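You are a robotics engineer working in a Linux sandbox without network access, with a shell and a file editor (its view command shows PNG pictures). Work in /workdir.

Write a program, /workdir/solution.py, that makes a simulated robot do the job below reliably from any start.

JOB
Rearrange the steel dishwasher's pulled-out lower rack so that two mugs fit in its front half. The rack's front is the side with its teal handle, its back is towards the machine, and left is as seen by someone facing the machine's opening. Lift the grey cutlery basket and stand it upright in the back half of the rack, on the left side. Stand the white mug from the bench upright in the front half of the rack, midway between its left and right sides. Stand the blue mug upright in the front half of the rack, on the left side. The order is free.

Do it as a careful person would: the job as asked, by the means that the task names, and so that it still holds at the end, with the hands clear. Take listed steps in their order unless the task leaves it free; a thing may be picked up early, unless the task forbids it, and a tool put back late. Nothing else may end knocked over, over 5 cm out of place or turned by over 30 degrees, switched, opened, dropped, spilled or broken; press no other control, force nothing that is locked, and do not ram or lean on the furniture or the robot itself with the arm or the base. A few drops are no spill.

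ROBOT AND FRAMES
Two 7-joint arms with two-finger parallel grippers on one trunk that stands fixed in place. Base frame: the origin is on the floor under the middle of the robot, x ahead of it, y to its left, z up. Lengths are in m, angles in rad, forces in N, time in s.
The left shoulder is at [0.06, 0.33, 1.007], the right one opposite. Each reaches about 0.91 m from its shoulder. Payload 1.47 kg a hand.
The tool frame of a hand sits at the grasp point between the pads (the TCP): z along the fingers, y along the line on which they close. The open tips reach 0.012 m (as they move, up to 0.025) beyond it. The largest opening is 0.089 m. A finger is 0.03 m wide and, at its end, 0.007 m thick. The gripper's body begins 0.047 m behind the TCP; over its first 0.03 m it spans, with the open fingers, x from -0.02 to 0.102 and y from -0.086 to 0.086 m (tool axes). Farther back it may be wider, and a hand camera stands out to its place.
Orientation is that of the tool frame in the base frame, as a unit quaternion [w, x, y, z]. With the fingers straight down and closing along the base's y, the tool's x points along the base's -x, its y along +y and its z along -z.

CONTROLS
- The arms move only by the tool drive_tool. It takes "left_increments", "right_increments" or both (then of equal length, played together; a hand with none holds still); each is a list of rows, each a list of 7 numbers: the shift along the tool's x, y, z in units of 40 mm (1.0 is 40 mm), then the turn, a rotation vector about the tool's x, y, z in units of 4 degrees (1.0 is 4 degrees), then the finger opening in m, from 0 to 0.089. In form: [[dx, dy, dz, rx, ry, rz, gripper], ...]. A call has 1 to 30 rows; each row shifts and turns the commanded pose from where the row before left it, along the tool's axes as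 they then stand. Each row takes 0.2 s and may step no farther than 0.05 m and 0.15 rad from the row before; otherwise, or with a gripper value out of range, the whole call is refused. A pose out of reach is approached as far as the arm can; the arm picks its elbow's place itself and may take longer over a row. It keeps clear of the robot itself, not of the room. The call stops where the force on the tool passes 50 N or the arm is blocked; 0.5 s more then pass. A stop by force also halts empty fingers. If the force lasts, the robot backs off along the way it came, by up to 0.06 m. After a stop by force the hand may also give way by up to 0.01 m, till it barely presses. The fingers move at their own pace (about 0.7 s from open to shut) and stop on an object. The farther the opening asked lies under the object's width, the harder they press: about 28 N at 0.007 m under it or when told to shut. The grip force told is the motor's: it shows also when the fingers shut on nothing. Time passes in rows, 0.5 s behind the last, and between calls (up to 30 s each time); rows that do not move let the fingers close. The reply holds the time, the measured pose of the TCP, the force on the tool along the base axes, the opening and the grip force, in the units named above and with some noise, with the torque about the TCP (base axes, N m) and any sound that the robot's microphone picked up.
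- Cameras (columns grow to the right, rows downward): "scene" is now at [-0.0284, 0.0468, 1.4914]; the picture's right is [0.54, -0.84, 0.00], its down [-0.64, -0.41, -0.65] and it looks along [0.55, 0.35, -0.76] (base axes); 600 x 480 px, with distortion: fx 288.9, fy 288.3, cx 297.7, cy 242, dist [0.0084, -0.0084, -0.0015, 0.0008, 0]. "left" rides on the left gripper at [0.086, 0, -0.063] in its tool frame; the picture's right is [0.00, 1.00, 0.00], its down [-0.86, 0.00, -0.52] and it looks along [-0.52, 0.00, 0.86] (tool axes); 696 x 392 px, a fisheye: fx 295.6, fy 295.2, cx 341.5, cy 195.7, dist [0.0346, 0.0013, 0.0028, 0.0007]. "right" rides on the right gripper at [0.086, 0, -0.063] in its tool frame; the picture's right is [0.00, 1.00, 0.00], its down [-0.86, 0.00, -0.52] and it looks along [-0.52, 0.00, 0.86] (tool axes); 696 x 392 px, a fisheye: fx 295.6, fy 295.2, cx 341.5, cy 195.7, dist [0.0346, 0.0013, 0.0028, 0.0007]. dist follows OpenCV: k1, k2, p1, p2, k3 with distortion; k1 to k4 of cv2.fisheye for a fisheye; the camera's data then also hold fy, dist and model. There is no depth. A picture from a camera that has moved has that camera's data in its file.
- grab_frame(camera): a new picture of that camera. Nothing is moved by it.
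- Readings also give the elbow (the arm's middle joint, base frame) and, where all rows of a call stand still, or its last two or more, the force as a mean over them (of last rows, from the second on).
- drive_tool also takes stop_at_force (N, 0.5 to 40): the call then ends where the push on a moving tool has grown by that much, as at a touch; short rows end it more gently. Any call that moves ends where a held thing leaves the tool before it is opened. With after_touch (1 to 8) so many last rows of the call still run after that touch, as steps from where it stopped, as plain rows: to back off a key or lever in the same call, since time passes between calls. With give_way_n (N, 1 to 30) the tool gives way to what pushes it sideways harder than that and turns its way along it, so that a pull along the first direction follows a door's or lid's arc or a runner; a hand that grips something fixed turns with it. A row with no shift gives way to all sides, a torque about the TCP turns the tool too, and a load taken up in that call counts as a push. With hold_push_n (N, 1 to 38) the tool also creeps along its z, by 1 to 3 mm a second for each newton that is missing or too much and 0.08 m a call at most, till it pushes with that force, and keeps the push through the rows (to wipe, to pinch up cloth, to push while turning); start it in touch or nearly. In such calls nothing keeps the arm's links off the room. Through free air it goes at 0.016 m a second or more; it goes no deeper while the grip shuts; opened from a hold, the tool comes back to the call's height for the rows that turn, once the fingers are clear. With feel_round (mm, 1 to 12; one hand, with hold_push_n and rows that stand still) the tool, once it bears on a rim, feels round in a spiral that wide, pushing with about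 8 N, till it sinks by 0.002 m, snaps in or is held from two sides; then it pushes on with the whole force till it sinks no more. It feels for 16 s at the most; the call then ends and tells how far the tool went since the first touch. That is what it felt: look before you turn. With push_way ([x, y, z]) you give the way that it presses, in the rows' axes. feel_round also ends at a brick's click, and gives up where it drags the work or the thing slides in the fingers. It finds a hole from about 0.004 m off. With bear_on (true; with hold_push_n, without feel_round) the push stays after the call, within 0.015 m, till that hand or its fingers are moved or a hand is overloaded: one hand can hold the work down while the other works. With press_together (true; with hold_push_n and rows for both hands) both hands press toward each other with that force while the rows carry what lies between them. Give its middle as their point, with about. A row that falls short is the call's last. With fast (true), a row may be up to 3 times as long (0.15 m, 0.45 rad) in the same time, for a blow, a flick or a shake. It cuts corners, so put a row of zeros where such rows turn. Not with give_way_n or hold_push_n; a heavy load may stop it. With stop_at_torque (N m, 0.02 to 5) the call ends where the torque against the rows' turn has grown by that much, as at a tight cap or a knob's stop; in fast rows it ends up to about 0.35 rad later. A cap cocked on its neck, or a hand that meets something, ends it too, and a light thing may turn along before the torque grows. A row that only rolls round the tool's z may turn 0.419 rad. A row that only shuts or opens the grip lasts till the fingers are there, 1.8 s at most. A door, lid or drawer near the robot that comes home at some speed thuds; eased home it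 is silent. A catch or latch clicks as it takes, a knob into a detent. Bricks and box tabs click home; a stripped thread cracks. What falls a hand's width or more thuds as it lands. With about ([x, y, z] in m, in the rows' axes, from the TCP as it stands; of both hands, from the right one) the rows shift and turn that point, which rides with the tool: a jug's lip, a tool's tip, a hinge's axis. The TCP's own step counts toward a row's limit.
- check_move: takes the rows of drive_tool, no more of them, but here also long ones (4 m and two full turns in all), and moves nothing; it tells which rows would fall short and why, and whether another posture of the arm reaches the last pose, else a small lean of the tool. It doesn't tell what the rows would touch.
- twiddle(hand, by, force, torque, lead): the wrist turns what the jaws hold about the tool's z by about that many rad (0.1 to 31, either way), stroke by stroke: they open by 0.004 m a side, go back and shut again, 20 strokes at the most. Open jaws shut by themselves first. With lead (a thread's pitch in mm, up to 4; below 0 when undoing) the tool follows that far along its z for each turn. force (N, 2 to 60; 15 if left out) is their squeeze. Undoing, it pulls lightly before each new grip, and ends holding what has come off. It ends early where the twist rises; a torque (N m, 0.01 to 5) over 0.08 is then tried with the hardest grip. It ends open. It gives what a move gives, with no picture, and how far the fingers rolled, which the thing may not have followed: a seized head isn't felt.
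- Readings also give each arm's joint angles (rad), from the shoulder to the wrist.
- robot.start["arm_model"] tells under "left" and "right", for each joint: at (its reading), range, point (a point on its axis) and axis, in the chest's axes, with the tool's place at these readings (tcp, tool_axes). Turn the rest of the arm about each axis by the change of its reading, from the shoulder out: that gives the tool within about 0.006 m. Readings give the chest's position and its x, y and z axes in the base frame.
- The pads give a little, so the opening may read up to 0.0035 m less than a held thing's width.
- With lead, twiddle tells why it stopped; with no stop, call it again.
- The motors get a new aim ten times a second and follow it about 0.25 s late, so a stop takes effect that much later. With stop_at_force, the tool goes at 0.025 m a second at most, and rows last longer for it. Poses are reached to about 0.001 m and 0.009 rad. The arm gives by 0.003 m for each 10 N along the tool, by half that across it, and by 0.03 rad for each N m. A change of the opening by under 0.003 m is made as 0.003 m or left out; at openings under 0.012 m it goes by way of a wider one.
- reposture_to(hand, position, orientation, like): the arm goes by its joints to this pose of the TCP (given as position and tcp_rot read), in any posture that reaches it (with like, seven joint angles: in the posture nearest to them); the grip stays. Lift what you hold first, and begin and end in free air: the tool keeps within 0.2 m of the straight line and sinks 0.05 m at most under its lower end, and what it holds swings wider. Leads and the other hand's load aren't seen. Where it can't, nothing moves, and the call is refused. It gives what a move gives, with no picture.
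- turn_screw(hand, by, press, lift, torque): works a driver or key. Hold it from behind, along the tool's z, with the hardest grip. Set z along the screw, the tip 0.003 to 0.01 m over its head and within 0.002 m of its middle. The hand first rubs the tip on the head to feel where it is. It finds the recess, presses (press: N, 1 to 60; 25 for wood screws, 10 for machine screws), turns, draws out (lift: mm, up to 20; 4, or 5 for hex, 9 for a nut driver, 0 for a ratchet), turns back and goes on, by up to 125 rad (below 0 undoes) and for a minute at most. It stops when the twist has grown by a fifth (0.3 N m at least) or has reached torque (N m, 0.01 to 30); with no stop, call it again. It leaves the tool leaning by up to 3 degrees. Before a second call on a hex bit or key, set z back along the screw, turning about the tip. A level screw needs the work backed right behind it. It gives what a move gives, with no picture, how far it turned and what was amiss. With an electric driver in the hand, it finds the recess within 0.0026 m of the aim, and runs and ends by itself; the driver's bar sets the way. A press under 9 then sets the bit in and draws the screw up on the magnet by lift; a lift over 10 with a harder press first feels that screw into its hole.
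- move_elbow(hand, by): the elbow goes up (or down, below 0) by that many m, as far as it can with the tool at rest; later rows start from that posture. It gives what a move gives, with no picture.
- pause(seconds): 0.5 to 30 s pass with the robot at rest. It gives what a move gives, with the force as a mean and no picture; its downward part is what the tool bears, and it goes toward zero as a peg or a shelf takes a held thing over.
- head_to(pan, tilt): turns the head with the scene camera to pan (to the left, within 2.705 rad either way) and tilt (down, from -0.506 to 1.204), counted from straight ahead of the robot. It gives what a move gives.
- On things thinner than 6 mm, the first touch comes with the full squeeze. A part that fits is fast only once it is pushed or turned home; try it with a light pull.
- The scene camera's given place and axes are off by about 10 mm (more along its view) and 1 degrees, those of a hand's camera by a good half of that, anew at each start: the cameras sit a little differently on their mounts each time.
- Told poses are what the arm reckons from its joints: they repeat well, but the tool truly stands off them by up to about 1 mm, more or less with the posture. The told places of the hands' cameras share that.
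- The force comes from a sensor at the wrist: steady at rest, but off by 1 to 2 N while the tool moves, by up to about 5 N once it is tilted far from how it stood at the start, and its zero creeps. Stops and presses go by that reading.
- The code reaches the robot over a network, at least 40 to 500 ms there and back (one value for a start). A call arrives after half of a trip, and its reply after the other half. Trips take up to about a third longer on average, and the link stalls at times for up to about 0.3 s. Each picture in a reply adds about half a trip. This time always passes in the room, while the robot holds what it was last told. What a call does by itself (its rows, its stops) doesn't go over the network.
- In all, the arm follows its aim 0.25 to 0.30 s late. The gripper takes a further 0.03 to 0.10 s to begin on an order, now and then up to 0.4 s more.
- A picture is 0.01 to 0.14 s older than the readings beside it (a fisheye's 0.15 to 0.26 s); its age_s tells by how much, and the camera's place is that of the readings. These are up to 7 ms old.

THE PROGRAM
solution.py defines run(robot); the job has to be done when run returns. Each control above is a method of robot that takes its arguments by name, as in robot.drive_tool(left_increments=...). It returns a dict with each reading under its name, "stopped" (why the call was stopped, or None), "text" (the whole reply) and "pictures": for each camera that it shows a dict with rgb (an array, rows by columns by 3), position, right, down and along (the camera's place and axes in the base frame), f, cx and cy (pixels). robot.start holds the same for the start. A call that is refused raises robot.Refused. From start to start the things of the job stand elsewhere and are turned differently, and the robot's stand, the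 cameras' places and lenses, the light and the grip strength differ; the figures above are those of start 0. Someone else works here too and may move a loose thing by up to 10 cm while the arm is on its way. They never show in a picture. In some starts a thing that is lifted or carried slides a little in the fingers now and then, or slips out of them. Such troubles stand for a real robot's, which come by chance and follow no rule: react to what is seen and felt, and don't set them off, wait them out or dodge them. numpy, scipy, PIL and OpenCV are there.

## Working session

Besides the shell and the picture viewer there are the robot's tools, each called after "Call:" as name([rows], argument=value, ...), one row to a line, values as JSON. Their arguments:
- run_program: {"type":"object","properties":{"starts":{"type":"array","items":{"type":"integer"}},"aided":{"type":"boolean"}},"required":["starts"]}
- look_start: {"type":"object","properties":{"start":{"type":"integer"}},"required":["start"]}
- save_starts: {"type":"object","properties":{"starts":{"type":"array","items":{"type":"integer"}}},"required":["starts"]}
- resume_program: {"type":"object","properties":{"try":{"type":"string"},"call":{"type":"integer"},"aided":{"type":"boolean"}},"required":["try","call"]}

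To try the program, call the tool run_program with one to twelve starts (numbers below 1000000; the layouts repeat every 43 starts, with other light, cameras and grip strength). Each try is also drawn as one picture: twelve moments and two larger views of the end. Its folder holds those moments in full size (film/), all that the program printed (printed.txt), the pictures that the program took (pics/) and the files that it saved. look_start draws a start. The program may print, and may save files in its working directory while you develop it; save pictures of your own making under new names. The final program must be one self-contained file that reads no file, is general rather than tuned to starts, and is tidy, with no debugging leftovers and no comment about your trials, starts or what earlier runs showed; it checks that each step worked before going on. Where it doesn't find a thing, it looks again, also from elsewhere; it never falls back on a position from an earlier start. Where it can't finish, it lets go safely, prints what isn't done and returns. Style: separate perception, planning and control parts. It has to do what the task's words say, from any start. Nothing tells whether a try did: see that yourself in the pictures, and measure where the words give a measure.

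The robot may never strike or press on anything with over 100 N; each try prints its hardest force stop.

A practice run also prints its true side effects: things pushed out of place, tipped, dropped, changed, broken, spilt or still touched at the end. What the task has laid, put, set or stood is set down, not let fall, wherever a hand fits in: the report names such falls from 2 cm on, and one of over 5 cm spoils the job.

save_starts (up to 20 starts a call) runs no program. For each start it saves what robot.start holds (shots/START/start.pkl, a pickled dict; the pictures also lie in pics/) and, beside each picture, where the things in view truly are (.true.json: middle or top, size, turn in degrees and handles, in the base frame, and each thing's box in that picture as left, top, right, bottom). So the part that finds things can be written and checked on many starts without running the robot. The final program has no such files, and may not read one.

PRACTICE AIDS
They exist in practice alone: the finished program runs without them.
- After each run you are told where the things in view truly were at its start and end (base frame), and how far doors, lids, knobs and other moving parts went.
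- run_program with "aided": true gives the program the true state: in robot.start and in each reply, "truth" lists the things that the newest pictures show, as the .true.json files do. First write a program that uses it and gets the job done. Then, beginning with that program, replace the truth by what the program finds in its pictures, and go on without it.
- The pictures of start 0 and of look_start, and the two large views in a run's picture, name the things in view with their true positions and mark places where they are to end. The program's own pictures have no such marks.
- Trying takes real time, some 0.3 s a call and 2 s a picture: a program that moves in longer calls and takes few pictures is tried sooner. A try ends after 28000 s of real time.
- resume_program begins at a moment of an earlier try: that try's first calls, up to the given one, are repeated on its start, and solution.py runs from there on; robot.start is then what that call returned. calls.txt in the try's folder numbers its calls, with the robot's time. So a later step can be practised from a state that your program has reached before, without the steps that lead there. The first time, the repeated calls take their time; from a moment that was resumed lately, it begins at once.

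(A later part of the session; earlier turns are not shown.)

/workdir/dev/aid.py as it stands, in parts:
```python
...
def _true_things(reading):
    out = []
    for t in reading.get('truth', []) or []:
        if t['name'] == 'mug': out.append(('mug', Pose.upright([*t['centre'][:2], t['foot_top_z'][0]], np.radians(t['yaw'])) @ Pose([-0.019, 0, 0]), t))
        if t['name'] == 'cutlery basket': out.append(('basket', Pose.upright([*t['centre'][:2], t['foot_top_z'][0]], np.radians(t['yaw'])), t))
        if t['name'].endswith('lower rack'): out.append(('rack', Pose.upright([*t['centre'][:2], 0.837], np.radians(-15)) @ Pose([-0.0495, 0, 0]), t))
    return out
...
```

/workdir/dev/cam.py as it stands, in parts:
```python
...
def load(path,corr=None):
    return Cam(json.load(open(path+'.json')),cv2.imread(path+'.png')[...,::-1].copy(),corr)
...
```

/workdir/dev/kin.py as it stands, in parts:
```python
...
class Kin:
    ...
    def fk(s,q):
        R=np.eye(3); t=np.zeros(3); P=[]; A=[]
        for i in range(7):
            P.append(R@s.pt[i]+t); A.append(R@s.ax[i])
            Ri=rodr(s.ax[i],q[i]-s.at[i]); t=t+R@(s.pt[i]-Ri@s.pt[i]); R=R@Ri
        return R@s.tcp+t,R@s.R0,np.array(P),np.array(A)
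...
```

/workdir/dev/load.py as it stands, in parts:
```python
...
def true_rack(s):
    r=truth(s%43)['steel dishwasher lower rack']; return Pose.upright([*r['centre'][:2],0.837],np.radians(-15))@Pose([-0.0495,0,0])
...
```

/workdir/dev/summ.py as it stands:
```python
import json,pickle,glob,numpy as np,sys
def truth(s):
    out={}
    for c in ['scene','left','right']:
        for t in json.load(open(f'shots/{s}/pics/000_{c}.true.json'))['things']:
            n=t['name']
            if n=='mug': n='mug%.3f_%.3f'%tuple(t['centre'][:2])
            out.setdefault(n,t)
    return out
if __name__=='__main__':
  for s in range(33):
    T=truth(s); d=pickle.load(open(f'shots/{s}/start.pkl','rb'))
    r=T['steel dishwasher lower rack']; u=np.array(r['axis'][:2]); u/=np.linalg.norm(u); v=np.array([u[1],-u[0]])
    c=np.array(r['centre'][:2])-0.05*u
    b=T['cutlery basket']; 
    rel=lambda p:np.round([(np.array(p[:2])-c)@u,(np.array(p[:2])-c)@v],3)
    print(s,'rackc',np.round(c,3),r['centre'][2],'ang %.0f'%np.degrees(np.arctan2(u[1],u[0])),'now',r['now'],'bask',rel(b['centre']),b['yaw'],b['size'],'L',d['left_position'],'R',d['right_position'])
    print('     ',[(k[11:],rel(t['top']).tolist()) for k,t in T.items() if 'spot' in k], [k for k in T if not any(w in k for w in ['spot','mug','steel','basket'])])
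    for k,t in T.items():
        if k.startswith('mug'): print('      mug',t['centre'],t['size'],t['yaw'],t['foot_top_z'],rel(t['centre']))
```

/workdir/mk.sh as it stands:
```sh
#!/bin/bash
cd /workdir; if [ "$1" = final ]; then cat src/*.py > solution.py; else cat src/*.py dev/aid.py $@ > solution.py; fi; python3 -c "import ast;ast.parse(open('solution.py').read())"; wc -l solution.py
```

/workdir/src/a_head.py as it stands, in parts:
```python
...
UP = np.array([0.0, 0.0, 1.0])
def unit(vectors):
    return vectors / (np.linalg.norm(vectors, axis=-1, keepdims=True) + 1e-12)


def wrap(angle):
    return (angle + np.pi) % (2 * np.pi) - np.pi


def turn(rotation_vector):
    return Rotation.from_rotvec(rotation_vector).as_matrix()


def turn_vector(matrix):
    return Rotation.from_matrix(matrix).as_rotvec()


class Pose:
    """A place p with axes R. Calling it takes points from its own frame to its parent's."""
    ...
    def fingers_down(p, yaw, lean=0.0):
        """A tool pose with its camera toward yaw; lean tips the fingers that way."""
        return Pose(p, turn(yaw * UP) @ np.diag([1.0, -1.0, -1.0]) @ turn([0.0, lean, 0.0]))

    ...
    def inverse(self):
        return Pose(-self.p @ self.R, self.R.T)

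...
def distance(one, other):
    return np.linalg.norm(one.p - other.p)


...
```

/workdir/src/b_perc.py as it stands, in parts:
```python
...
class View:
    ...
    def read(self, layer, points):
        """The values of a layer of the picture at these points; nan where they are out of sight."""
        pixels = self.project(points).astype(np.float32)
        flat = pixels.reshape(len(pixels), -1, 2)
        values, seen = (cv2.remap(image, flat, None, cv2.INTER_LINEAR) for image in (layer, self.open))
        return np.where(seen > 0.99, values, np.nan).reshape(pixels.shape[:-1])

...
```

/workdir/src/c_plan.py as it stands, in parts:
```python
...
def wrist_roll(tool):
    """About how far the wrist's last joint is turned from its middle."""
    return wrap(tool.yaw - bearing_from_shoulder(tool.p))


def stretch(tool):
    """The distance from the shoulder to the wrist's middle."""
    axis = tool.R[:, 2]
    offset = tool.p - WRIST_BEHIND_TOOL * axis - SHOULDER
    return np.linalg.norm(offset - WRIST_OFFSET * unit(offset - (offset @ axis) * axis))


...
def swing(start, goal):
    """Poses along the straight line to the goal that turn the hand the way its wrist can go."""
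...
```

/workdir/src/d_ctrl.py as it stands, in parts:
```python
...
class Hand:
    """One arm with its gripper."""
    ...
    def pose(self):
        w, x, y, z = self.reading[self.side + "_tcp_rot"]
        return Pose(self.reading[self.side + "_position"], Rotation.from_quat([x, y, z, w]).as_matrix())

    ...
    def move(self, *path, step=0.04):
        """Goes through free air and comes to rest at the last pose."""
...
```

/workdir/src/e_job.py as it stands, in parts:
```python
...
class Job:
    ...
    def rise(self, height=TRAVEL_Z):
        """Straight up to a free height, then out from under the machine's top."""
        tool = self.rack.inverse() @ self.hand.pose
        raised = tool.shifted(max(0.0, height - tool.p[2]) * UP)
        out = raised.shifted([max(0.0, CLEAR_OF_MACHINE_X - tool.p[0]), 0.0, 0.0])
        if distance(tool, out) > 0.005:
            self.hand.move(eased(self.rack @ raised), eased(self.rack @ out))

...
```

View /workdir/runs/010_start1/film.png

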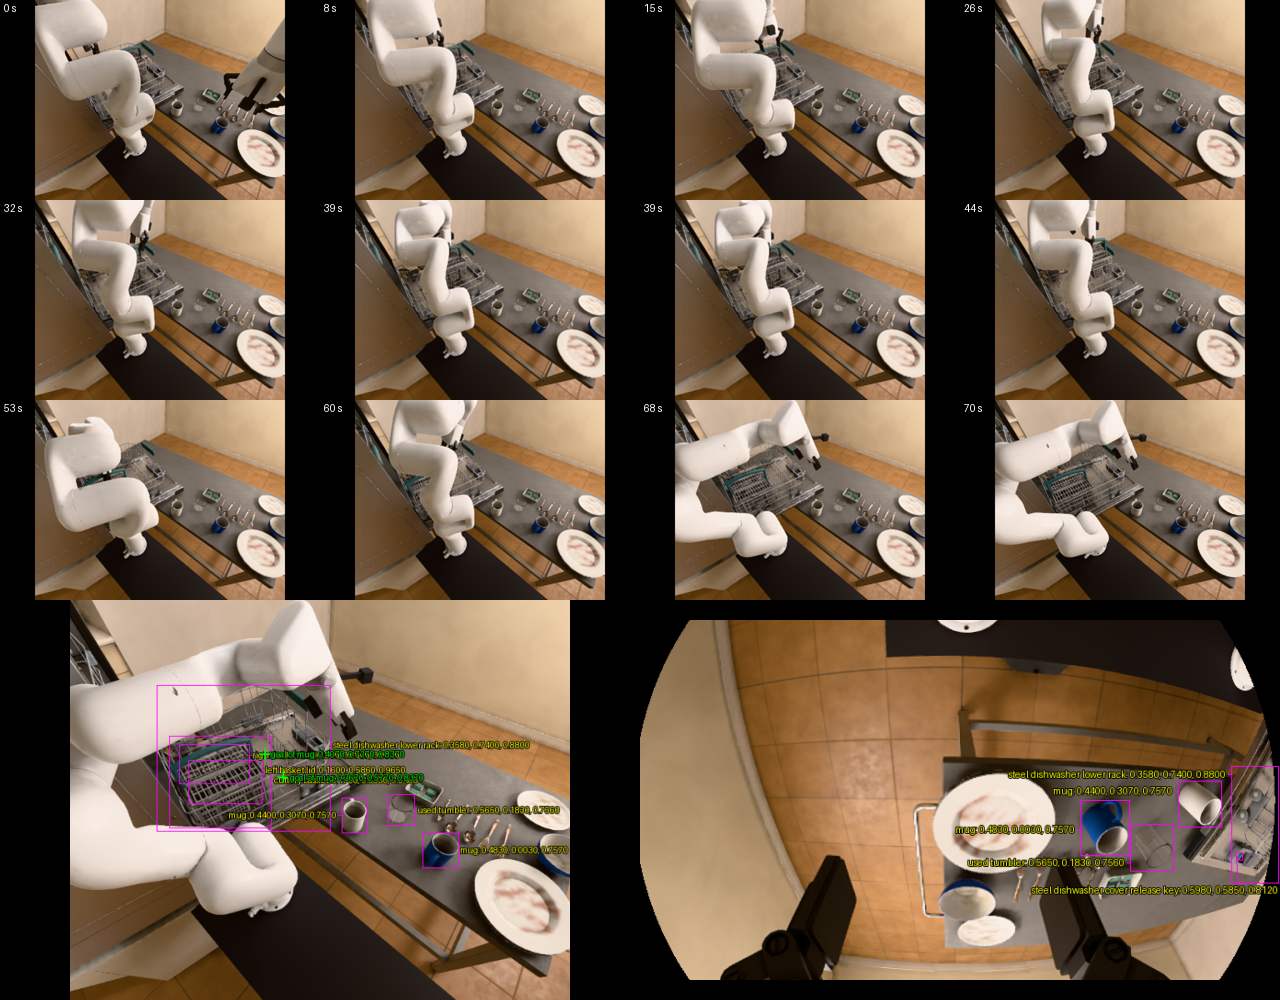

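```bash
cd /workdir; cat > dev/t11.py <<'E'
exec(open('dev/load.py').read())
from kin import Kin
import re
d=pickle.load(open('shots/1/start.pkl','rb')); K=Kin(d); rack=true_rack(1); ri=rack.inverse()
print(np.round(K.pt,3)); print(np.round(K.ax,3)); print(K.at, K.rng)
def centres(q):
    p,R,P,A=K.fk(q)
    def meet(i,j):
        t=np.linalg.lstsq(np.c_[A[i],-A[j]],P[j]-P[i],rcond=None)[0]; return P[i]+t[0]*A[i],P[j]+t[1]*A[j]
    S=meet(0,1)[0]; c3,E=meet(2,3); c5=meet(4,3)[0]; W=meet(4,5)[0]; c7=meet(6,5)[0]
    return dict(S=S,c3=c3,E=E,c5=c5,W=W,c7=c7,T=p),A,R
qs=[]
for r in ['008_start1','006_start1','010_start1','007_start1']:
    for l in open(f'runs/{r}/printed.txt'):
        m=re.search(r'\[((?:-?\d+\.\d+, ){6}-?\d+\.\d+)\]',l)
        if m and not l.startswith('right'): qs.append((r[:3],l[:4],eval(m.group(0))))
for r,l,q in qs:
    c,A,R=centres(q); w=c['W']-c['S']; n=unit(np.cross(UP,w)); e=c['E']-c['S']; u=unit(w); up=np.cross(u,n)
    sw=np.degrees(np.arctan2(e@n,e@up)); t=Pose(c['T'],R)
    print(r,l,'az %4.0f d %.2f h %.2f'%(np.degrees(np.arctan2(w[1],w[0])),np.hypot(*w[:2]),w[2]),'swivel %4.0f'%sw,'roll %4.0f q7 %4.0f'%(np.degrees(wrist_roll(t)),np.degrees(q[6])),'E',ri(c['E']).round(2),'c5',ri(c['c5']).round(2),'bulge',ri(c['E']+0.135*A[3]*np.sign(A[3]@n)).round(2),'st %.2f %.2f'%(np.linalg.norm(w),stretch(t)))
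E
python3 dev/t11.py
```

```text
[[0.06  0.33  1.007]
 [0.06  0.33  1.007]
 [0.046 0.266 1.293]
 [0.061 0.314 1.304]
 [0.164 0.638 1.395]
 [0.164 0.638 1.395]
 [0.186 0.71  1.298]]
[[ 0.     0.    -1.   ]
 [-0.976  0.216  0.   ]
 [ 0.049  0.22  -0.974]
 [-0.955  0.297  0.019]
 [-0.298 -0.954 -0.039]
 [-0.955  0.298  0.   ]
 [ 0.     0.     1.   ]]
[-1.3526 -0.2278  0.0857  1.7582  0.0194  1.6104  1.8736] [[-3.0543  3.0543]
 [-2.0246  2.0595]
 [-3.0543  3.0543]
 [-0.0524  3.1591]
 [-3.0543  3.0543]
 [-1.6581  3.1067]
 [-3.0543  3.0543]]
008 turn az  -15 d 0.28 h 0.33 swivel  -26 roll  144 q7  127 E [-0.19 -0.58  0.44] c5 [-0.17 -0.6   0.52] bulge [-0.23 -0.46  0.48] st 0.43 0.42
008 left az  -16 d 0.42 h 0.19 swivel   11 roll  145 q7  162 E [-0.04 -0.43  0.45] c5 [-0.01 -0.42  0.52] bulge [-0.03 -0.3   0.43] st 0.46 0.46
008 left az  -15 d 0.27 h 0.11 swivel  -18 roll  144 q7  127 E [-0.15 -0.56  0.45] c5 [-0.09 -0.57  0.51] bulge [-0.17 -0.43  0.49] st 0.30 0.29
008 left az  -12 d 0.27 h 0.03 swivel   -5 roll  144 q7  137 E [-0.1  -0.5   0.46] c5 [-0.03 -0.5   0.5 ] bulge [-0.1  -0.36  0.48] st 0.27 0.27
008 left az  -14 d 0.28 h 0.32 swivel  -27 roll  144 q7  126 E [-0.18 -0.58  0.44] c5 [-0.17 -0.6   0.52] bulge [-0.23 -0.46  0.48] st 0.43 0.42
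008 turn az   40 d 0.46 h 0.33 swivel    4 roll  126 q7  128 E [-0.08 -0.38  0.45] c5 [-0.08 -0.37  0.52] bulge [-0.18 -0.29  0.44] st 0.56 0.56
008 left az   38 d 0.47 h 0.25 swivel    6 roll  128 q7  131 E [-0.08 -0.37  0.44] c5 [-0.07 -0.34  0.52] bulge [-0.18 -0.28  0.43] st 0.53 0.53
008 left az   38 d 0.47 h 0.19 swivel    6 roll  127 q7  131 E [-0.07 -0.36  0.44] c5 [-0.06 -0.33  0.51] bulge [-0.18 -0.27  0.42] st 0.50 0.50
008 left az   39 d 0.46 h 0.17 swivel    6 roll  127 q7  131 E [-0.07 -0.36  0.44] c5 [-0.06 -0.33  0.51] bulge [-0.18 -0.28  0.43] st 0.50 0.50
008 left az   39 d 0.47 h 0.16 swivel    6 roll  127 q7  131 E [-0.07 -0.36  0.44] c5 [-0.05 -0.32  0.5 ] bulge [-0.18 -0.27  0.42] st 0.49 0.49
008 left az   39 d 0.47 h 0.31 swivel    5 roll  126 q7  129 E [-0.07 -0.37  0.44] c5 [-0.07 -0.36  0.52] bulge [-0.18 -0.29  0.43] st 0.56 0.56
008 turn az  -33 d 0.51 h 0.33 swivel   27 roll  -59 q7  -47 E [ 0.05 -0.48  0.41] c5 [ 0.06 -0.45  0.48] bulge [ 0.12 -0.37  0.35] st 0.60 0.60
008 left az  -22 d 0.41 h 0.15 swivel   13 roll  -63 q7  -76 E [-0.04 -0.43  0.45] c5 [ 0.01 -0.43  0.51] bulge [-0.01 -0.3   0.42] st 0.44 0.44
008 left az  -33 d 0.51 h 0.11 swivel   22 roll  -60 q7  -44 E [ 0.06 -0.46  0.39] c5 [ 0.11 -0.45  0.45] bulge [ 0.11 -0.34  0.34] st 0.52 0.52
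008 left az  -32 d 0.51 h 0.03 swivel   23 roll  -59 q7  -41 E [ 0.09 -0.46  0.37] c5 [ 0.15 -0.46  0.42] bulge [ 0.13 -0.34  0.32] st 0.51 0.51
008 left az  -33 d 0.51 h 0.33 swivel   22 roll  -59 q7  -49 E [ 0.04 -0.48  0.41] c5 [ 0.05 -0.46  0.49] bulge [ 0.11 -0.37  0.37] st 0.60 0.60
008 turn az   27 d 0.35 h 0.33 swivel   -5 roll  137 q7  134 E [-0.12 -0.49  0.47] c5 [-0.11 -0.48  0.54] bulge [-0.22 -0.39  0.48] st 0.48 0.48
008 left az   25 d 0.36 h 0.25 swivel   -3 roll  139 q7  137 E [-0.11 -0.47  0.47] c5 [-0.09 -0.46  0.54] bulge [-0.2  -0.37  0.47] st 0.44 0.44
008 left az   26 d 0.36 h 0.18 swivel   -2 roll  139 q7  138 E [-0.1  -0.46  0.47] c5 [-0.07 -0.43  0.53] bulge [-0.19 -0.36  0.47] st 0.41 0.41
008 left az   26 d 0.36 h 0.18 swivel   -2 roll  139 q7  137 E [-0.11 -0.46  0.47] c5 [-0.07 -0.43  0.53] bulge [-0.2  -0.36  0.47] st 0.40 0.40
008 left az   26 d 0.36 h 0.15 swivel   -1 roll  138 q7  137 E [-0.1  -0.45  0.47] c5 [-0.07 -0.42  0.53] bulge [-0.19 -0.35  0.47] st 0.39 0.39
008 left az   26 d 0.36 h 0.30 swivel   -4 roll  138 q7  136 E [-0.12 -0.48  0.47] c5 [-0.1  -0.47  0.54] bulge [-0.21 -0.38  0.47] st 0.47 0.47
006 left az   51 d 0.36 h 0.39 swivel   -3 roll  129 q7  127 E [-0.12 -0.46  0.47] c5 [-0.12 -0.46  0.54] bulge [-0.24 -0.41  0.47] st 0.53 0.53
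006 left az   32 d 0.38 h 0.39 swivel   -2 roll  125 q7  130 E [-0.1  -0.45  0.47] c5 [-0.1  -0.45  0.54] bulge [-0.2  -0.36  0.47] st 0.54 0.54
006 left az   45 d 0.48 h 0.41 swivel   14 roll  116 q7  123 E [-0.06 -0.32  0.41] c5 [-0.09 -0.33  0.49] bulge [-0.16 -0.23  0.39] st 0.63 0.63
006 left az   24 d 0.35 h 0.29 swivel   -7 roll  133 q7  136 E [-0.11 -0.5   0.47] c5 [-0.1  -0.49  0.54] bulge [-0.21 -0.4   0.48] st 0.46 0.46
006 left az   44 d 0.34 h 0.39 swivel   -2 roll   31 q7   30 E [-0.13 -0.48  0.47] c5 [-0.13 -0.48  0.55] bulge [-0.24 -0.41  0.47] st 0.52 0.52
006 left az   48 d 0.32 h 0.39 swivel    0 roll  -63 q7  -63 E [-0.14 -0.49  0.47] c5 [-0.14 -0.49  0.54] bulge [-0.26 -0.43  0.47] st 0.50 0.51
006 left az   44 d 0.29 h 0.29 swivel   -0 roll  -60 q7  -60 E [-0.16 -0.53  0.46] c5 [-0.15 -0.52  0.54] bulge [-0.28 -0.46  0.46] st 0.41 0.41
006 left az   38 d 0.31 h 0.39 swivel   -2 roll  -56 q7  -55 E [-0.14 -0.5   0.47] c5 [-0.14 -0.5   0.54] bulge [-0.25 -0.42  0.47] st 0.50 0.50
006 left az   44 d 0.34 h 0.39 swivel   -2 roll   31 q7   30 E [-0.13 -0.48  0.47] c5 [-0.13 -0.48  0.55] bulge [-0.25 -0.41  0.47] st 0.52 0.52
006 left az   45 d 0.47 h 0.36 swivel    4 roll  116 q7  121 E [-0.07 -0.35  0.44] c5 [-0.08 -0.35  0.51] bulge [-0.19 -0.28  0.43] st 0.60 0.60
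006 left az   47 d 0.49 h 0.34 swivel    4 roll  115 q7  120 E [-0.07 -0.33  0.42] c5 [-0.07 -0.33  0.5 ] bulge [-0.18 -0.26  0.42] st 0.60 0.60
006 left az   47 d 0.50 h 0.28 swivel    3 roll  115 q7  122 E [-0.07 -0.34  0.43] c5 [-0.07 -0.33  0.51] bulge [-0.19 -0.27  0.42] st 0.57 0.57
006 left az   46 d 0.50 h 0.37 swivel    4 roll  115 q7  119 E [-0.06 -0.32  0.42] c5 [-0.07 -0.33  0.49] bulge [-0.17 -0.25  0.41] st 0.62 0.62
006 left az   46 d 0.50 h 0.37 swivel    4 roll  115 q7  119 E [-0.06 -0.32  0.42] c5 [-0.07 -0.33  0.49] bulge [-0.17 -0.25  0.41] st 0.62 0.62
006 left az   62 d 0.25 h 0.36 swivel   -0 roll   95 q7  102 E [-0.15 -0.56  0.45] c5 [-0.15 -0.56  0.53] bulge [-0.28 -0.53  0.45] st 0.44 0.44
006 left az   62 d 0.25 h 0.28 swivel   -0 roll   96 q7  105 E [-0.15 -0.57  0.45] c5 [-0.15 -0.56  0.53] bulge [-0.29 -0.54  0.45] st 0.37 0.37
006 left az   62 d 0.25 h 0.28 swivel   -0 roll   96 q7  105 E [-0.15 -0.57  0.45] c5 [-0.15 -0.56  0.53] bulge [-0.29 -0.54  0.45] st 0.37 0.37
006 left az   57 d 0.26 h 0.34 swivel   -2 roll  101 q7  107 E [-0.15 -0.56  0.45] c5 [-0.15 -0.56  0.53] bulge [-0.28 -0.52  0.46] st 0.43 0.43
006 left az   35 d 0.35 h 0.39 swivel   -3 roll  125 q7  127 E [-0.11 -0.47  0.47] c5 [-0.11 -0.47  0.54] bulge [-0.22 -0.38  0.47] st 0.53 0.53
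010 LOOK az   32 d 0.38 h 0.39 swivel   -2 roll  125 q7  130 E [-0.1  -0.45  0.47] c5 [-0.1  -0.45  0.54] bulge [-0.2  -0.36  0.47] st 0.54 0.54
010 LOOK az   42 d 0.33 h 0.39 swivel   -3 roll   32 q7   30 E [-0.13 -0.49  0.47] c5 [-0.13 -0.49  0.54] bulge [-0.25 -0.42  0.47] st 0.51 0.51
010 LOOK az   44 d 0.30 h 0.39 swivel   -0 roll  -59 q7  -59 E [-0.15 -0.51  0.47] c5 [-0.15 -0.51  0.54] bulge [-0.27 -0.44  0.47] st 0.49 0.49
010 LOOK az   37 d 0.47 h 0.39 swivel    8 roll  122 q7  130 E [-0.06 -0.35  0.43] c5 [-0.07 -0.36  0.51] bulge [-0.16 -0.26  0.42] st 0.61 0.61
010 LOOK az   36 d 0.48 h 0.40 swivel   10 roll  122 q7  129 E [-0.04 -0.34  0.42] c5 [-0.06 -0.34  0.5 ] bulge [-0.14 -0.24  0.4 ] st 0.62 0.62
010 LOOK az   29 d 0.39 h 0.40 swivel   -0 roll  127 q7  133 E [-0.09 -0.44  0.46] c5 [-0.1  -0.44  0.54] bulge [-0.19 -0.34  0.46] st 0.56 0.55
010 LOOK az   47 d 0.50 h 0.33 swivel    7 roll  115 q7  121 E [-0.07 -0.33  0.42] c5 [-0.08 -0.32  0.5 ] bulge [-0.19 -0.26  0.41] st 0.60 0.60
010 LOOK az   47 d 0.50 h 0.28 swivel    6 roll  115 q7  122 E [-0.08 -0.34  0.43] c5 [-0.08 -0.32  0.5 ] bulge [-0.19 -0.27  0.42] st 0.57 0.57
010 LOOK az   41 d 0.42 h 0.37 swivel    2 roll  120 q7  125 E [-0.09 -0.4   0.46] c5 [-0.1  -0.4   0.53] bulge [-0.2  -0.33  0.45] st 0.56 0.56
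010 LOOK az   62 d 0.25 h 0.36 swivel   -3 roll   96 q7  101 E [-0.14 -0.56  0.45] c5 [-0.14 -0.56  0.53] bulge [-0.27 -0.54  0.46] st 0.44 0.44
010 LOOK az   63 d 0.25 h 0.27 swivel   -2 roll   96 q7  103 E [-0.14 -0.57  0.45] c5 [-0.14 -0.55  0.53] bulge [-0.28 -0.54  0.45] st 0.37 0.37
010 LOOK az   29 d 0.38 h 0.36 swivel   -3 roll  119 q7  130 E [-0.1  -0.46  0.47] c5 [-0.1  -0.46  0.54] bulge [-0.2  -0.36  0.47] st 0.52 0.52
010 STOP az   21 d 0.20 h 0.30 swivel   28 roll  -28 q7  -24 E [-0.31 -0.45  0.41] c5 [-0.31 -0.43  0.48] bulge [-0.33 -0.32  0.38] st 0.36 0.36
010 STOP az   22 d 0.20 h 0.30 swivel   25 roll  -31 q7  -29 E [-0.3  -0.46  0.41] c5 [-0.3  -0.44  0.49] bulge [-0.34 -0.34  0.38] st 0.36 0.36
007 turn az   -5 d 0.31 h 0.32 swivel   -8 roll   -3 q7   -8 E [-0.17 -0.51  0.46] c5 [-0.16 -0.52  0.54] bulge [-0.21 -0.38  0.48] st 0.44 0.44
007 left az   -5 d 0.31 h 0.17 swivel   -5 roll   -2 q7   -7 E [-0.15 -0.5   0.47] c5 [-0.11 -0.5   0.53] bulge [-0.18 -0.37  0.48] st 0.35 0.35
007 left az   -4 d 0.30 h 0.09 swivel   -2 roll   -3 q7   -5 E [-0.11 -0.48  0.47] c5 [-0.05 -0.47  0.52] bulge [-0.14 -0.35  0.47] st 0.32 0.32
007 left az   -4 d 0.30 h 0.06 swivel   -0 roll   -2 q7   -4 E [-0.09 -0.47  0.46] c5 [-0.02 -0.45  0.51] bulge [-0.11 -0.33  0.47] st 0.31 0.31
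007 left az   -4 d 0.30 h 0.13 swivel   -4 roll   -3 q7   -6 E [-0.13 -0.49  0.47] c5 [-0.08 -0.48  0.53] bulge [-0.16 -0.36  0.48] st 0.33 0.33
007 turn az   11 d 0.30 h 0.18 swivel   -3 roll  -10 q7  -10 E [-0.15 -0.5   0.47] c5 [-0.12 -0.48  0.53] bulge [-0.22 -0.38  0.47] st 0.35 0.35
007 left az   15 d 0.30 h 0.18 swivel   -2 roll  -12 q7  -12 E [-0.15 -0.5   0.47] c5 [-0.12 -0.48  0.53] bulge [-0.22 -0.38  0.47] st 0.35 0.35
007 left az   15 d 0.30 h 0.18 swivel   -2 roll  -12 q7  -12 E [-0.15 -0.5   0.47] c5 [-0.12 -0.48  0.53] bulge [-0.22 -0.38  0.47] st 0.36 0.36
007 left az   13 d 0.30 h 0.35 swivel   -4 roll   12 q7    8 E [-0.17 -0.51  0.46] c5 [-0.16 -0.51  0.54] bulge [-0.24 -0.39  0.47] st 0.46 0.46
007 turn az  -36 d 0.46 h 0.32 swivel   17 roll  164 q7  173 E [-0.   -0.47  0.44] c5 [ 0.01 -0.46  0.51] bulge [ 0.06 -0.36  0.41] st 0.56 0.56
007 left az  -36 d 0.46 h 0.17 swivel   16 roll  164 q7  175 E [ 0.01 -0.47  0.43] c5 [ 0.05 -0.47  0.5 ] bulge [ 0.06 -0.35  0.4 ] st 0.49 0.49
007 left az  -36 d 0.46 h 0.09 swivel   13 roll  164 q7  175 E [ 0.03 -0.48  0.42] c5 [ 0.08 -0.49  0.48] bulge [ 0.08 -0.36  0.39] st 0.47 0.47
007 left az  -36 d 0.46 h 0.02 swivel   11 roll  164 q7  175 E [ 0.05 -0.5   0.4 ] c5 [ 0.11 -0.51  0.45] bulge [ 0.1  -0.37  0.37] st 0.46 0.46
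007 left az  -37 d 0.46 h 0.32 swivel    5 roll  164 q7  167 E [-0.03 -0.5   0.45] c5 [-0.02 -0.5   0.52] bulge [ 0.03 -0.38  0.44] st 0.56 0.56
007 turn az   41 d 0.32 h 0.32 swivel   16 roll  -14 q7   -3 E [-0.2  -0.46  0.46] c5 [-0.2  -0.44  0.54] bulge [-0.29 -0.37  0.43] st 0.45 0.45
007 left az   41 d 0.32 h 0.23 swivel   14 roll  -14 q7   -3 E [-0.19 -0.46  0.46] c5 [-0.18 -0.43  0.53] bulge [-0.29 -0.37  0.44] st 0.39 0.39
007 left az   40 d 0.32 h 0.13 swivel    7 roll  -14 q7   -7 E [-0.15 -0.44  0.47] c5 [-0.13 -0.4   0.52] bulge [-0.26 -0.36  0.45] st 0.34 0.34
007 left az   42 d 0.32 h 0.30 swivel   16 roll  -14 q7   -3 E [-0.2  -0.46  0.46] c5 [-0.2  -0.44  0.53] bulge [-0.3  -0.37  0.43] st 0.44 0.44
```

```bash
cd /workdir; cat > dev/e5.py <<'E'
KIN=open
E
python3 - <<'E'
k=open('dev/kin.py').read()
open('dev/e5.py','w').write(k+'''
def swivel(K,q):
    p,R,P,A=K.fk(q); S=P[1]; w=P[5]-S; n=unit(np.cross(UP,w)); e=P[3]-S; up=np.cross(unit(w),n); return np.arctan2(e@n,e@up)
def ik_sw(K,T,sw,q0):
    def f(q):
        p,R,P,A=K.fk(q); return np.r_[p-T.p,0.3*turn_vector(R@T.R.T),0.2*(swivel(K,q)-sw),0.0005*(q-q0)]
    return least_squares(f,q0).x
def run(robot):
    K=Kin(robot.start); H=Hand(robot,'left'); job=Job(robot); job.hand=H
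    _LAST[0]=robot.start
    r=[t for t in _true_things(robot.start) if t[0]=='rack']; job.rack=rack=r[0][1]
    o=Hand(robot,'right'); o.move(Pose([0.25,-0.35,1.15],o.pose.R))
    log=[]
    Q=lambda:np.array(H.reading['left_joint angles'])
    def rep(tag): print(tag,H.reading['time_s'],(rack.inverse()@H.pose).p,Q(),'sw %.0f'%np.degrees(swivel(K,Q())))
    def go(T,n=1):
        path=swing(H.pose,T); q0=Q(); p0=H.pose
        H.move(*path); log.append((q0,[(p.p,p.R) for p in [p0]+path],Q())); rep('go')
    def seed(sw):
        T=H.pose; q=ik_sw(K,T,np.radians(sw),Q()); x,y,z,w=Rotation.from_matrix(T.R).as_quat()
        try: H.reading=robot.reposture_to(hand='left',position=T.p.tolist(),orientation=[w,x,y,z],like=q.tolist())
        except robot.Refused as e: print('REF',e)
        print('asked',q,'err',H.pose.p-T.p); rep('seed')
    F=lambda x,y,z,yaw,lean=0:rack@Pose.fingers_down((x,y,z),np.radians(yaw),lean)
    job.rise(); rep('rise')
    go(F(0.1,-0.14,0.28,180,0.17)); seed(-20); print(H.reading['text']); H.move(H.pose); rep('still'); H.move(H.pose); rep('still')
    go(F(0.1,-0.02,0.28,180,0.17)); go(F(0.1,-0.14,0.28,180,0.17)); go(F(0.0,-0.15,0.28,180,0.17)); go(F(0.1,-0.14,0.28,180,0.17))
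    go(F(0.1,-0.02,0.28,180,0.17)); seed(-25); go(F(0.1,-0.02,0.25,180,0.17)); go(F(0.1,-0.14,0.28,180,0.17)); go(F(0.0,-0.15,0.28,180,0.17)); go(F(0.16,-0.2,0.28,180,0.0))
    seed(-10); go(F(0.16,-0.2,0.28,90,0.0)); go(F(0.16,-0.2,0.28,0,0.0)); go(F(0.3,-0.45,0.28,0,0.0)); go(F(0.3,-0.45,0.1,0,0.0)); go(F(0.3,-0.45,0.28,0,0.0)); go(F(0.33,-0.62,0.28,-90,0.0)); go(F(0.33,-0.62,0.28,90,0.0)); go(F(0.16,-0.2,0.28,180,0.0))
    r=robot.check_move(left_increments=[[0,0,1,0,0,0,0.05]]); print(r)
    H.reading=robot.move_elbow(hand='left',by=-0.02); rep('elbow')
    _pk.dump(log,open('qlog.pkl','wb'))
''')
E
./mk.sh dev/e5.py
```

```text
1101 solution.py
```

Call:
run_program(starts=[1], aided=true)

```text
start 1: the program crashed; ended at 22 s after 11 calls; force stops 0; side effects: none; picture: runs/011_start1/film.png
truly, at the start (base frame, m): cutlery basket middle [0.414, 0.754, 0.946], turned 75.0 degrees; lower rack back left spot top [0.174, 0.628, 0.837], turned 75.0 degrees; mug middle [0.44, 0.307, 0.757], turned 44.0 degrees; lower rack front middle spot top [0.407, 0.727, 0.837], turned 75.0 degrees; mug middle [0.483, 0.003, 0.757], turned 176.0 degrees; lower rack front left spot top [0.367, 0.577, 0.837], turned 75.0 degrees; left basket lid middle [0.401, 0.707, 0.965], turned to -0.0 degrees (shut 0.0, open 86.0); right basket lid middle [0.426, 0.801, 0.965], turned to -0.0 degrees (shut 0.0, open 86.0); steel dishwasher lower rack middle [0.358, 0.74, 0.88], slid to 0.525 (shut 0.0, open 0.525); steel dishwasher upper rack middle [-0.155, 0.826, 1.185], slid to 0.0 (shut 0.0, open 0.44); steel dishwasher door middle [0.384, 0.733, 0.764], turned to 90.0 degrees (shut 0.0, open 90.0); steel dishwasher salt cap middle [-0.067, 0.677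, 0.778], turned 90.0 degrees
truly, at the end (base frame, m): cutlery basket middle [0.414, 0.754, 0.946], turned 75.0 degrees; lower rack back left spot top [0.174, 0.628, 0.837], turned 75.0 degrees; mug middle [0.44, 0.307, 0.757], turned 44.0 degrees; mug middle [0.483, 0.003, 0.757], turned 176.0 degrees; lower rack front left spot top [0.367, 0.577, 0.837], turned 75.0 degrees; left basket lid middle [0.401, 0.707, 0.965], turned to -0.0 degrees (shut 0.0, open 86.0); right basket lid middle [0.426, 0.801, 0.965], turned to -0.0 degrees (shut 0.0, open 86.0); steel dishwasher lower rack middle [0.358, 0.74, 0.88], slid to 0.525 (shut 0.0, open 0.525); steel dishwasher door middle [0.384, 0.733, 0.764], turned to 90.0 degrees (shut 0.0, open 90.0); steel dishwasher cover release key middle [0.598, 0.585, 0.812], slid to -0.0 (shut 0.0, open 0.002); steel dishwasher tablet cover middle [0.628, 0.697, 0.814], slid to 0.066 (shut 0.0, open 0.066)
truly, parts that move: left basket lid turns from 0 (shut) to 86 (open) degrees: -0 at the start, -0 to -0 on the way, -0 at the end; right basket lid turns from 0 (shut) to 86 (open) degrees: -0 at the start, -0 to -0 on the way, -0 at the end; steel dishwasher lower rack slides from 0 (shut) to 525 (open) mm: 525 at the start, 525 to 525 on the way, 525 at the end; steel dishwasher upper rack slides from 0 (shut) to 440 (open) mm: 0 at the start, 0 to 0 on the way, 0 at the end; steel dishwasher door turns from 0 (shut) to 90 (open) degrees: 90 at the start, 90 to 90 on the way, 90 at the end; steel dishwasher cover release key slides from 0 (shut) to 2 (open) mm: -0 at the start, -0 to -0 on the way, -0 at the end; steel dishwasher tablet cover slides from 0 (shut) to 66 (open) mm: 66 at the start, 66 to 66 on the way,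 66 at the end
: [0.3, 0.3, 0.0]
left_moment: [-0.04, 0.03, -0.01]
left_gripper_width: 0.0889
left_grasp_force: 0.0
left_joint angles: [-1.812, -0.304, 0.997, 1.751, 0.098, 1.639, 2.039]
left_elbow: [0.1169, 0.2821, 1.295]
right_position: [0.2497, -0.3501, 1.1501]
right_tcp_rot: [0.0, 0.001, 1.0, 0.001]
right_ft_force: [-0.1, -0.3, -0.1]
right_moment: [0.05, -0.01, 0.01]
right_gripper_width: 0.0889
right_grasp_force: 0.1
right_joint angles: [0.665, -0.99, -0.304, 2.178, -0.269, 1.918, -2.738]
right_elbow: [-0.101, -0.476, 1.2099]
chest position: [0.0002, 0.0001, 1.0072]
chest axes: [[1.0, -0.0001, -0.0001], [0.0001, 1.0, 0.0], [0.0001, 0.0, 1.0]]
head pan, tilt: [0.717, 0.888]
still 10.9 [ 0.0995 -0.1397  0.2804] [-1.81  -0.302  0.997  1.751  0.098  1.639  2.04 ] sw -21
still 12.4 [ 0.0994 -0.1396  0.2804] [-1.81  -0.302  0.997  1.751  0.098  1.639  2.04 ] sw -21
go 14.3 [ 0.1002 -0.0206  0.28  ] [-1.607  0.377  1.122  1.323 -0.464  1.759  2.321] sw 25
go 16.2 [ 0.1002 -0.1394  0.2802] [-1.883 -0.339  1.037  1.749  0.138  1.642  2.007] sw -24
go 18.1 [ 0.0001 -0.15    0.2795] [-1.803 -0.531  0.712  1.96   0.173  1.623  1.716] sw -31
go 20.0 [ 0.1002 -0.1397  0.2798] [-1.874 -0.342  1.033  1.754  0.134  1.637  2.002] sw -24
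STOP 21.6 stopped in row 4 (left hand): the arm was blocked; the commanded pose is now the measured one [ 0.0958 -0.0505  0.2839] [-1.822, 0.281, 1.297, 1.45, -0.391, 1.726, 2.335]
Traceback (most recent call last):
  File "solution.py", line 1097, in run
    go(F(0.1,-0.02,0.28,180,0.17)); seed(-25); go(F(0.1,-0.02,0.25,180,0.17)); go(F(0.1,-0.14,0.28,180,0.17)); go(F(0.0,-0.15,0.28,180,0.17)); go(F(0.16,-0.2,0.28,180,0.0))
    ~~^^^^^^^^^^^^^^^^^^^^^^^^^^^^
  File "solution.py", line 1087, in go
    H.move(*path); log.append((q0,[(p.p,p.R) for p in [p0]+path],Q())); rep('go')
    ~~~~~~^^^^^^^
  File "solution.py", line 697, in move
    self._drive(self._rows(path, step) + self._still(2))
    ~~~~~~~~~~~^^^^^^^^^^^^^^^^^^^^^^^^^^^^^^^^^^^^^^^^^
  File "solution.py", line 1020, in _d
    try: return _drv(self, rows, **o)
                ~~~~^^^^^^^^^^^^^^^^^
  File "solution.py", line 738, in _drive
    raise Trouble(stopped)
<run_path>.Trouble: stopped in row 4 (left hand): the arm was blocked; the commanded pose is now the measured one
```

```bash
cd /workdir; grep -E '^(go|seed|rise|asked|still)' runs/011_start1/printed.txt; grep -B2 -A3 '^seed' runs/011_start1/printed.txt | cut -c1-300; cat > dev/t12.py <<'E'
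exec(open('dev/load.py').read())
from kin import Kin
import re
d=pickle.load(open('shots/1/start.pkl','rb')); K=Kin(d); rack=true_rack(1)
def seq(r,pat):
    out=[]
    for l in open(f'runs/{r}/printed.txt'):
        if not re.match(pat,l): continue
        m=re.search(r'\[\s*((?:-?\d+\.\d*,?\s+){6}-?\d+\.\d*\s*)\]',l)
        if m: out.append(np.array([float(x) for x in m.group(1).replace(',',' ').split()]))
    return out
def follow(q,goal,W,ang=1.0,lam=0.0,rest=None,k=0.0):
    p,R,_,_=K.fk(q); now=Pose(p,R)
    dy=wrap(goal.yaw-now.yaw)
    path=swing(now,goal)
    for g in path:
        n=1+int(max(distance(g,now)/0.02,np.linalg.norm(turn_vector(now.R.T@g.R))/0.07))
        for i in range(1,n+1):
            t=Pose(now.p+(g.p-now.p)*i/n,now.R@turn(turn_vector(now.R.T@g.R)*i/n))
            for it in range(3):
                p,R,P,A=K.fk(q); e=np.r_[t.p-p,turn_vector(t.R@R.T)]; J=np.r_[np.cross(A,p-P).T,A.T]
                Ji=np.diag(W)@J.T@np.linalg.inv(J@np.diag(W)@J.T+1e-6*np.eye(6)); q=q+Ji@e
                if it==0 and k: q=q+(np.eye(7)-Ji@J)@(k*(rest-q))
        now=g
    return q
pairs=[]
for r,pat in (('011_start1','go|still'),('008_start1','left|turn'),('010_start1','LOOK'),('007_start1','turn|left t (99|10|11)')):
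    qs=seq(r,pat); pairs+=[(r,a,b) for a,b in zip(qs,qs[1:]) if abs(a-b).max()>0.1]
for r,a,b in pairs:
    p,R,_,_=K.fk(b); q=follow(a,Pose(p,R),np.ones(7)); print(r[:3],'q3 %.2f -> %.2f  sim %.2f   q1 %.2f -> %.2f sim %.2f | q2 %.2f -> %.2f'%(a[2],b[2],q[2],a[0],b[0],q[0],a[1],b[1]))
E
python3 dev/t12.py
```

```text
rise 5.5 [ 0.0206 -0.0736  0.3115] [-1.218 -0.14   0.246  1.667  0.033  1.611  2.168] sw -3
go 7.5 [ 0.0995 -0.1397  0.2802] [-1.072 -0.157  0.405  1.754 -0.077  1.634  2.206] sw -5
asked [-1.7877 -0.2949  0.9803  1.7532  0.0916  1.6356  2.0466] err [-0.0002 -0.0001  0.0003]
seed 9.4 [ 0.0993 -0.1399  0.2805] [-1.812 -0.304  0.997  1.751  0.098  1.639  2.039] sw -21
still 10.9 [ 0.0995 -0.1397  0.2804] [-1.81  -0.302  0.997  1.751  0.098  1.639  2.04 ] sw -21
still 12.4 [ 0.0994 -0.1396  0.2804] [-1.81  -0.302  0.997  1.751  0.098  1.639  2.04 ] sw -21
go 14.3 [ 0.1002 -0.0206  0.28  ] [-1.607  0.377  1.122  1.323 -0.464  1.759  2.321] sw 25
go 16.2 [ 0.1002 -0.1394  0.2802] [-1.883 -0.339  1.037  1.749  0.138  1.642  2.007] sw -24
go 18.1 [ 0.0001 -0.15    0.2795] [-1.803 -0.531  0.712  1.96   0.173  1.623  1.716] sw -31
go 20.0 [ 0.1002 -0.1397  0.2798] [-1.874 -0.342  1.033  1.754  0.134  1.637  2.002] sw -24
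go 7.5 [ 0.0995 -0.1397  0.2802] [-1.072 -0.157  0.405  1.754 -0.077  1.634  2.206] sw -5
asked [-1.7877 -0.2949  0.9803  1.7532  0.0916  1.6356  2.0466] err [-0.0002 -0.0001  0.0003]
seed 9.4 [ 0.0993 -0.1399  0.2805] [-1.812 -0.304  0.997  1.751  0.098  1.639  2.039] sw -21
time_s: 9.4
left_position: [0.3699, 0.592, 1.1175]
left_tcp_rot: [-0.086, 0.129, 0.988, 0.011]
011 q3 0.41 -> 1.00  sim 0.41   q1 -1.07 -> -1.81 sim -1.07 | q2 -0.16 -> -0.30
011 q3 1.00 -> 1.12  sim 1.17   q1 -1.81 -> -1.61 sim -1.63 | q2 -0.30 -> 0.38
011 q3 1.12 -> 1.04  sim 1.05   q1 -1.61 -> -1.88 sim -1.90 | q2 0.38 -> -0.34
011 q3 1.04 -> 0.71  sim 0.71   q1 -1.88 -> -1.80 sim -1.80 | q2 -0.34 -> -0.53
011 q3 0.71 -> 1.03  sim 1.03   q1 -1.80 -> -1.87 sim -1.88 | q2 -0.53 -> -0.34
008 q3 0.58 -> 1.01  sim 1.05   q1 -0.61 -> -0.65 sim -0.69 | q2 -0.56 -> 0.20
008 q3 1.01 -> 0.83  sim 0.82   q1 -0.65 -> -0.65 sim -0.64 | q2 0.20 -> -0.39
008 q3 0.83 -> 0.98  sim 1.00   q1 -0.65 -> -0.78 sim -0.79 | q2 -0.39 -> -0.11
008 q3 0.98 -> 0.59  sim 0.60   q1 -0.78 -> -0.64 sim -0.65 | q2 -0.11 -> -0.56
008 q3 0.59 -> 0.29  sim 0.35   q1 -0.64 -> -0.94 sim -0.98 | q2 -0.56 -> 0.21
008 q3 0.29 -> 0.37  sim 0.30   q1 -0.94 -> -0.98 sim -0.92 | q2 0.21 -> 0.25
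008 q3 0.37 -> 0.35  sim 0.37   q1 -0.98 -> -0.97 sim -0.99 | q2 0.25 -> 0.28
008 q3 0.33 -> 0.30  sim 0.35   q1 -0.96 -> -0.93 sim -0.96 | q2 0.29 -> 0.23
008 q3 0.30 -> 0.85  sim 0.94   q1 -0.93 -> 0.06 sim 0.01 | q2 0.23 -> 0.53
008 q3 0.85 -> 1.11  sim 1.07   q1 0.06 -> -0.63 sim -0.60 | q2 0.53 -> 0.23
008 q3 1.11 -> 0.72  sim 0.73   q1 -0.63 -> 0.02 sim 0.01 | q2 0.23 -> 0.58
008 q3 0.72 -> 0.64  sim 0.65   q1 0.02 -> 0.07 sim 0.06 | q2 0.58 -> 0.70
008 q3 0.64 -> 0.74  sim 0.78   q1 0.07 -> 0.11 sim 0.09 | q2 0.70 -> 0.48
008 q3 0.74 -> 0.30  sim 0.29   q1 0.11 -> -0.82 sim -0.81 | q2 0.48 -> -0.19
008 q3 0.30 -> 0.33  sim 0.34   q1 -0.82 -> -0.80 sim -0.81 | q2 -0.19 -> -0.14
008 q3 0.33 -> 0.33  sim 0.34   q1 -0.80 -> -0.79 sim -0.80 | q2 -0.14 -> -0.08
008 q3 0.32 -> 0.28  sim 0.30   q1 -0.79 -> -0.77 sim -0.79 | q2 -0.05 -> -0.17
010 q3 0.46 -> 0.18  sim 0.16   q1 -1.03 -> -0.96 sim -0.93 | q2 -0.06 -> -0.23
010 q3 0.18 -> 0.01  sim 0.00   q1 -0.96 -> -0.78 sim -0.77 | q2 -0.23 -> -0.31
010 q3 0.01 -> 0.36  sim 0.36   q1 -0.78 -> -0.89 sim -0.89 | q2 -0.31 -> 0.32
010 q3 0.36 -> 0.35  sim 0.35   q1 -0.89 -> -0.84 sim -0.84 | q2 0.32 -> 0.41
010 q3 0.35 -> 0.36  sim 0.38   q1 -0.84 -> -0.86 sim -0.88 | q2 0.41 -> -0.00
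010 q3 0.36 -> 0.28  sim 0.25   q1 -0.86 -> -1.02 sim -0.99 | q2 -0.00 -> 0.39
010 q3 0.28 -> 0.27  sim 0.28   q1 -1.02 -> -1.02 sim -1.04 | q2 0.39 -> 0.35
010 q3 0.27 -> 0.28  sim 0.31   q1 -1.02 -> -0.98 sim -1.00 | q2 0.35 -> 0.09
010 q3 0.28 -> 0.06  sim 0.03   q1 -0.98 -> -1.17 sim -1.13 | q2 0.09 -> -0.48
010 q3 0.06 -> 0.04  sim 0.05   q1 -1.17 -> -1.16 sim -1.17 | q2 -0.48 -> -0.51
010 q3 0.04 -> 0.47  sim 0.52   q1 -1.16 -> -1.00 sim -1.06 | q2 -0.51 -> -0.07
007 q3 0.28 -> 0.15  sim 0.17   q1 -0.28 -> -0.36 sim -0.39 | q2 -0.34 -> -0.29
007 q3 0.15 -> 0.92  sim 0.86   q1 -0.36 -> -0.09 sim -0.04 | q2 -0.29 -> 0.31
007 q3 0.92 -> 0.84  sim 0.88   q1 -0.09 -> -0.08 sim -0.12 | q2 0.31 -> 0.35
007 q3 0.84 -> 0.59  sim 0.77   q1 -0.08 -> 0.12 sim -0.03 | q2 0.35 -> 0.41
007 q3 0.59 -> 0.40  sim 0.53   q1 0.12 -> 0.28 sim 0.16 | q2 0.41 -> 0.52
007 q3 0.40 -> 0.39  sim 0.51   q1 0.28 -> 0.33 sim 0.23 | q2 0.52 -> 0.21
007 q3 0.39 -> -0.59  sim -0.60   q1 0.33 -> 0.03 sim 0.05 | q2 0.21 -> -0.36
007 q3 -0.59 -> -0.62  sim -0.63   q1 0.03 -> 0.01 sim 0.02 | q2 -0.36 -> -0.34
```

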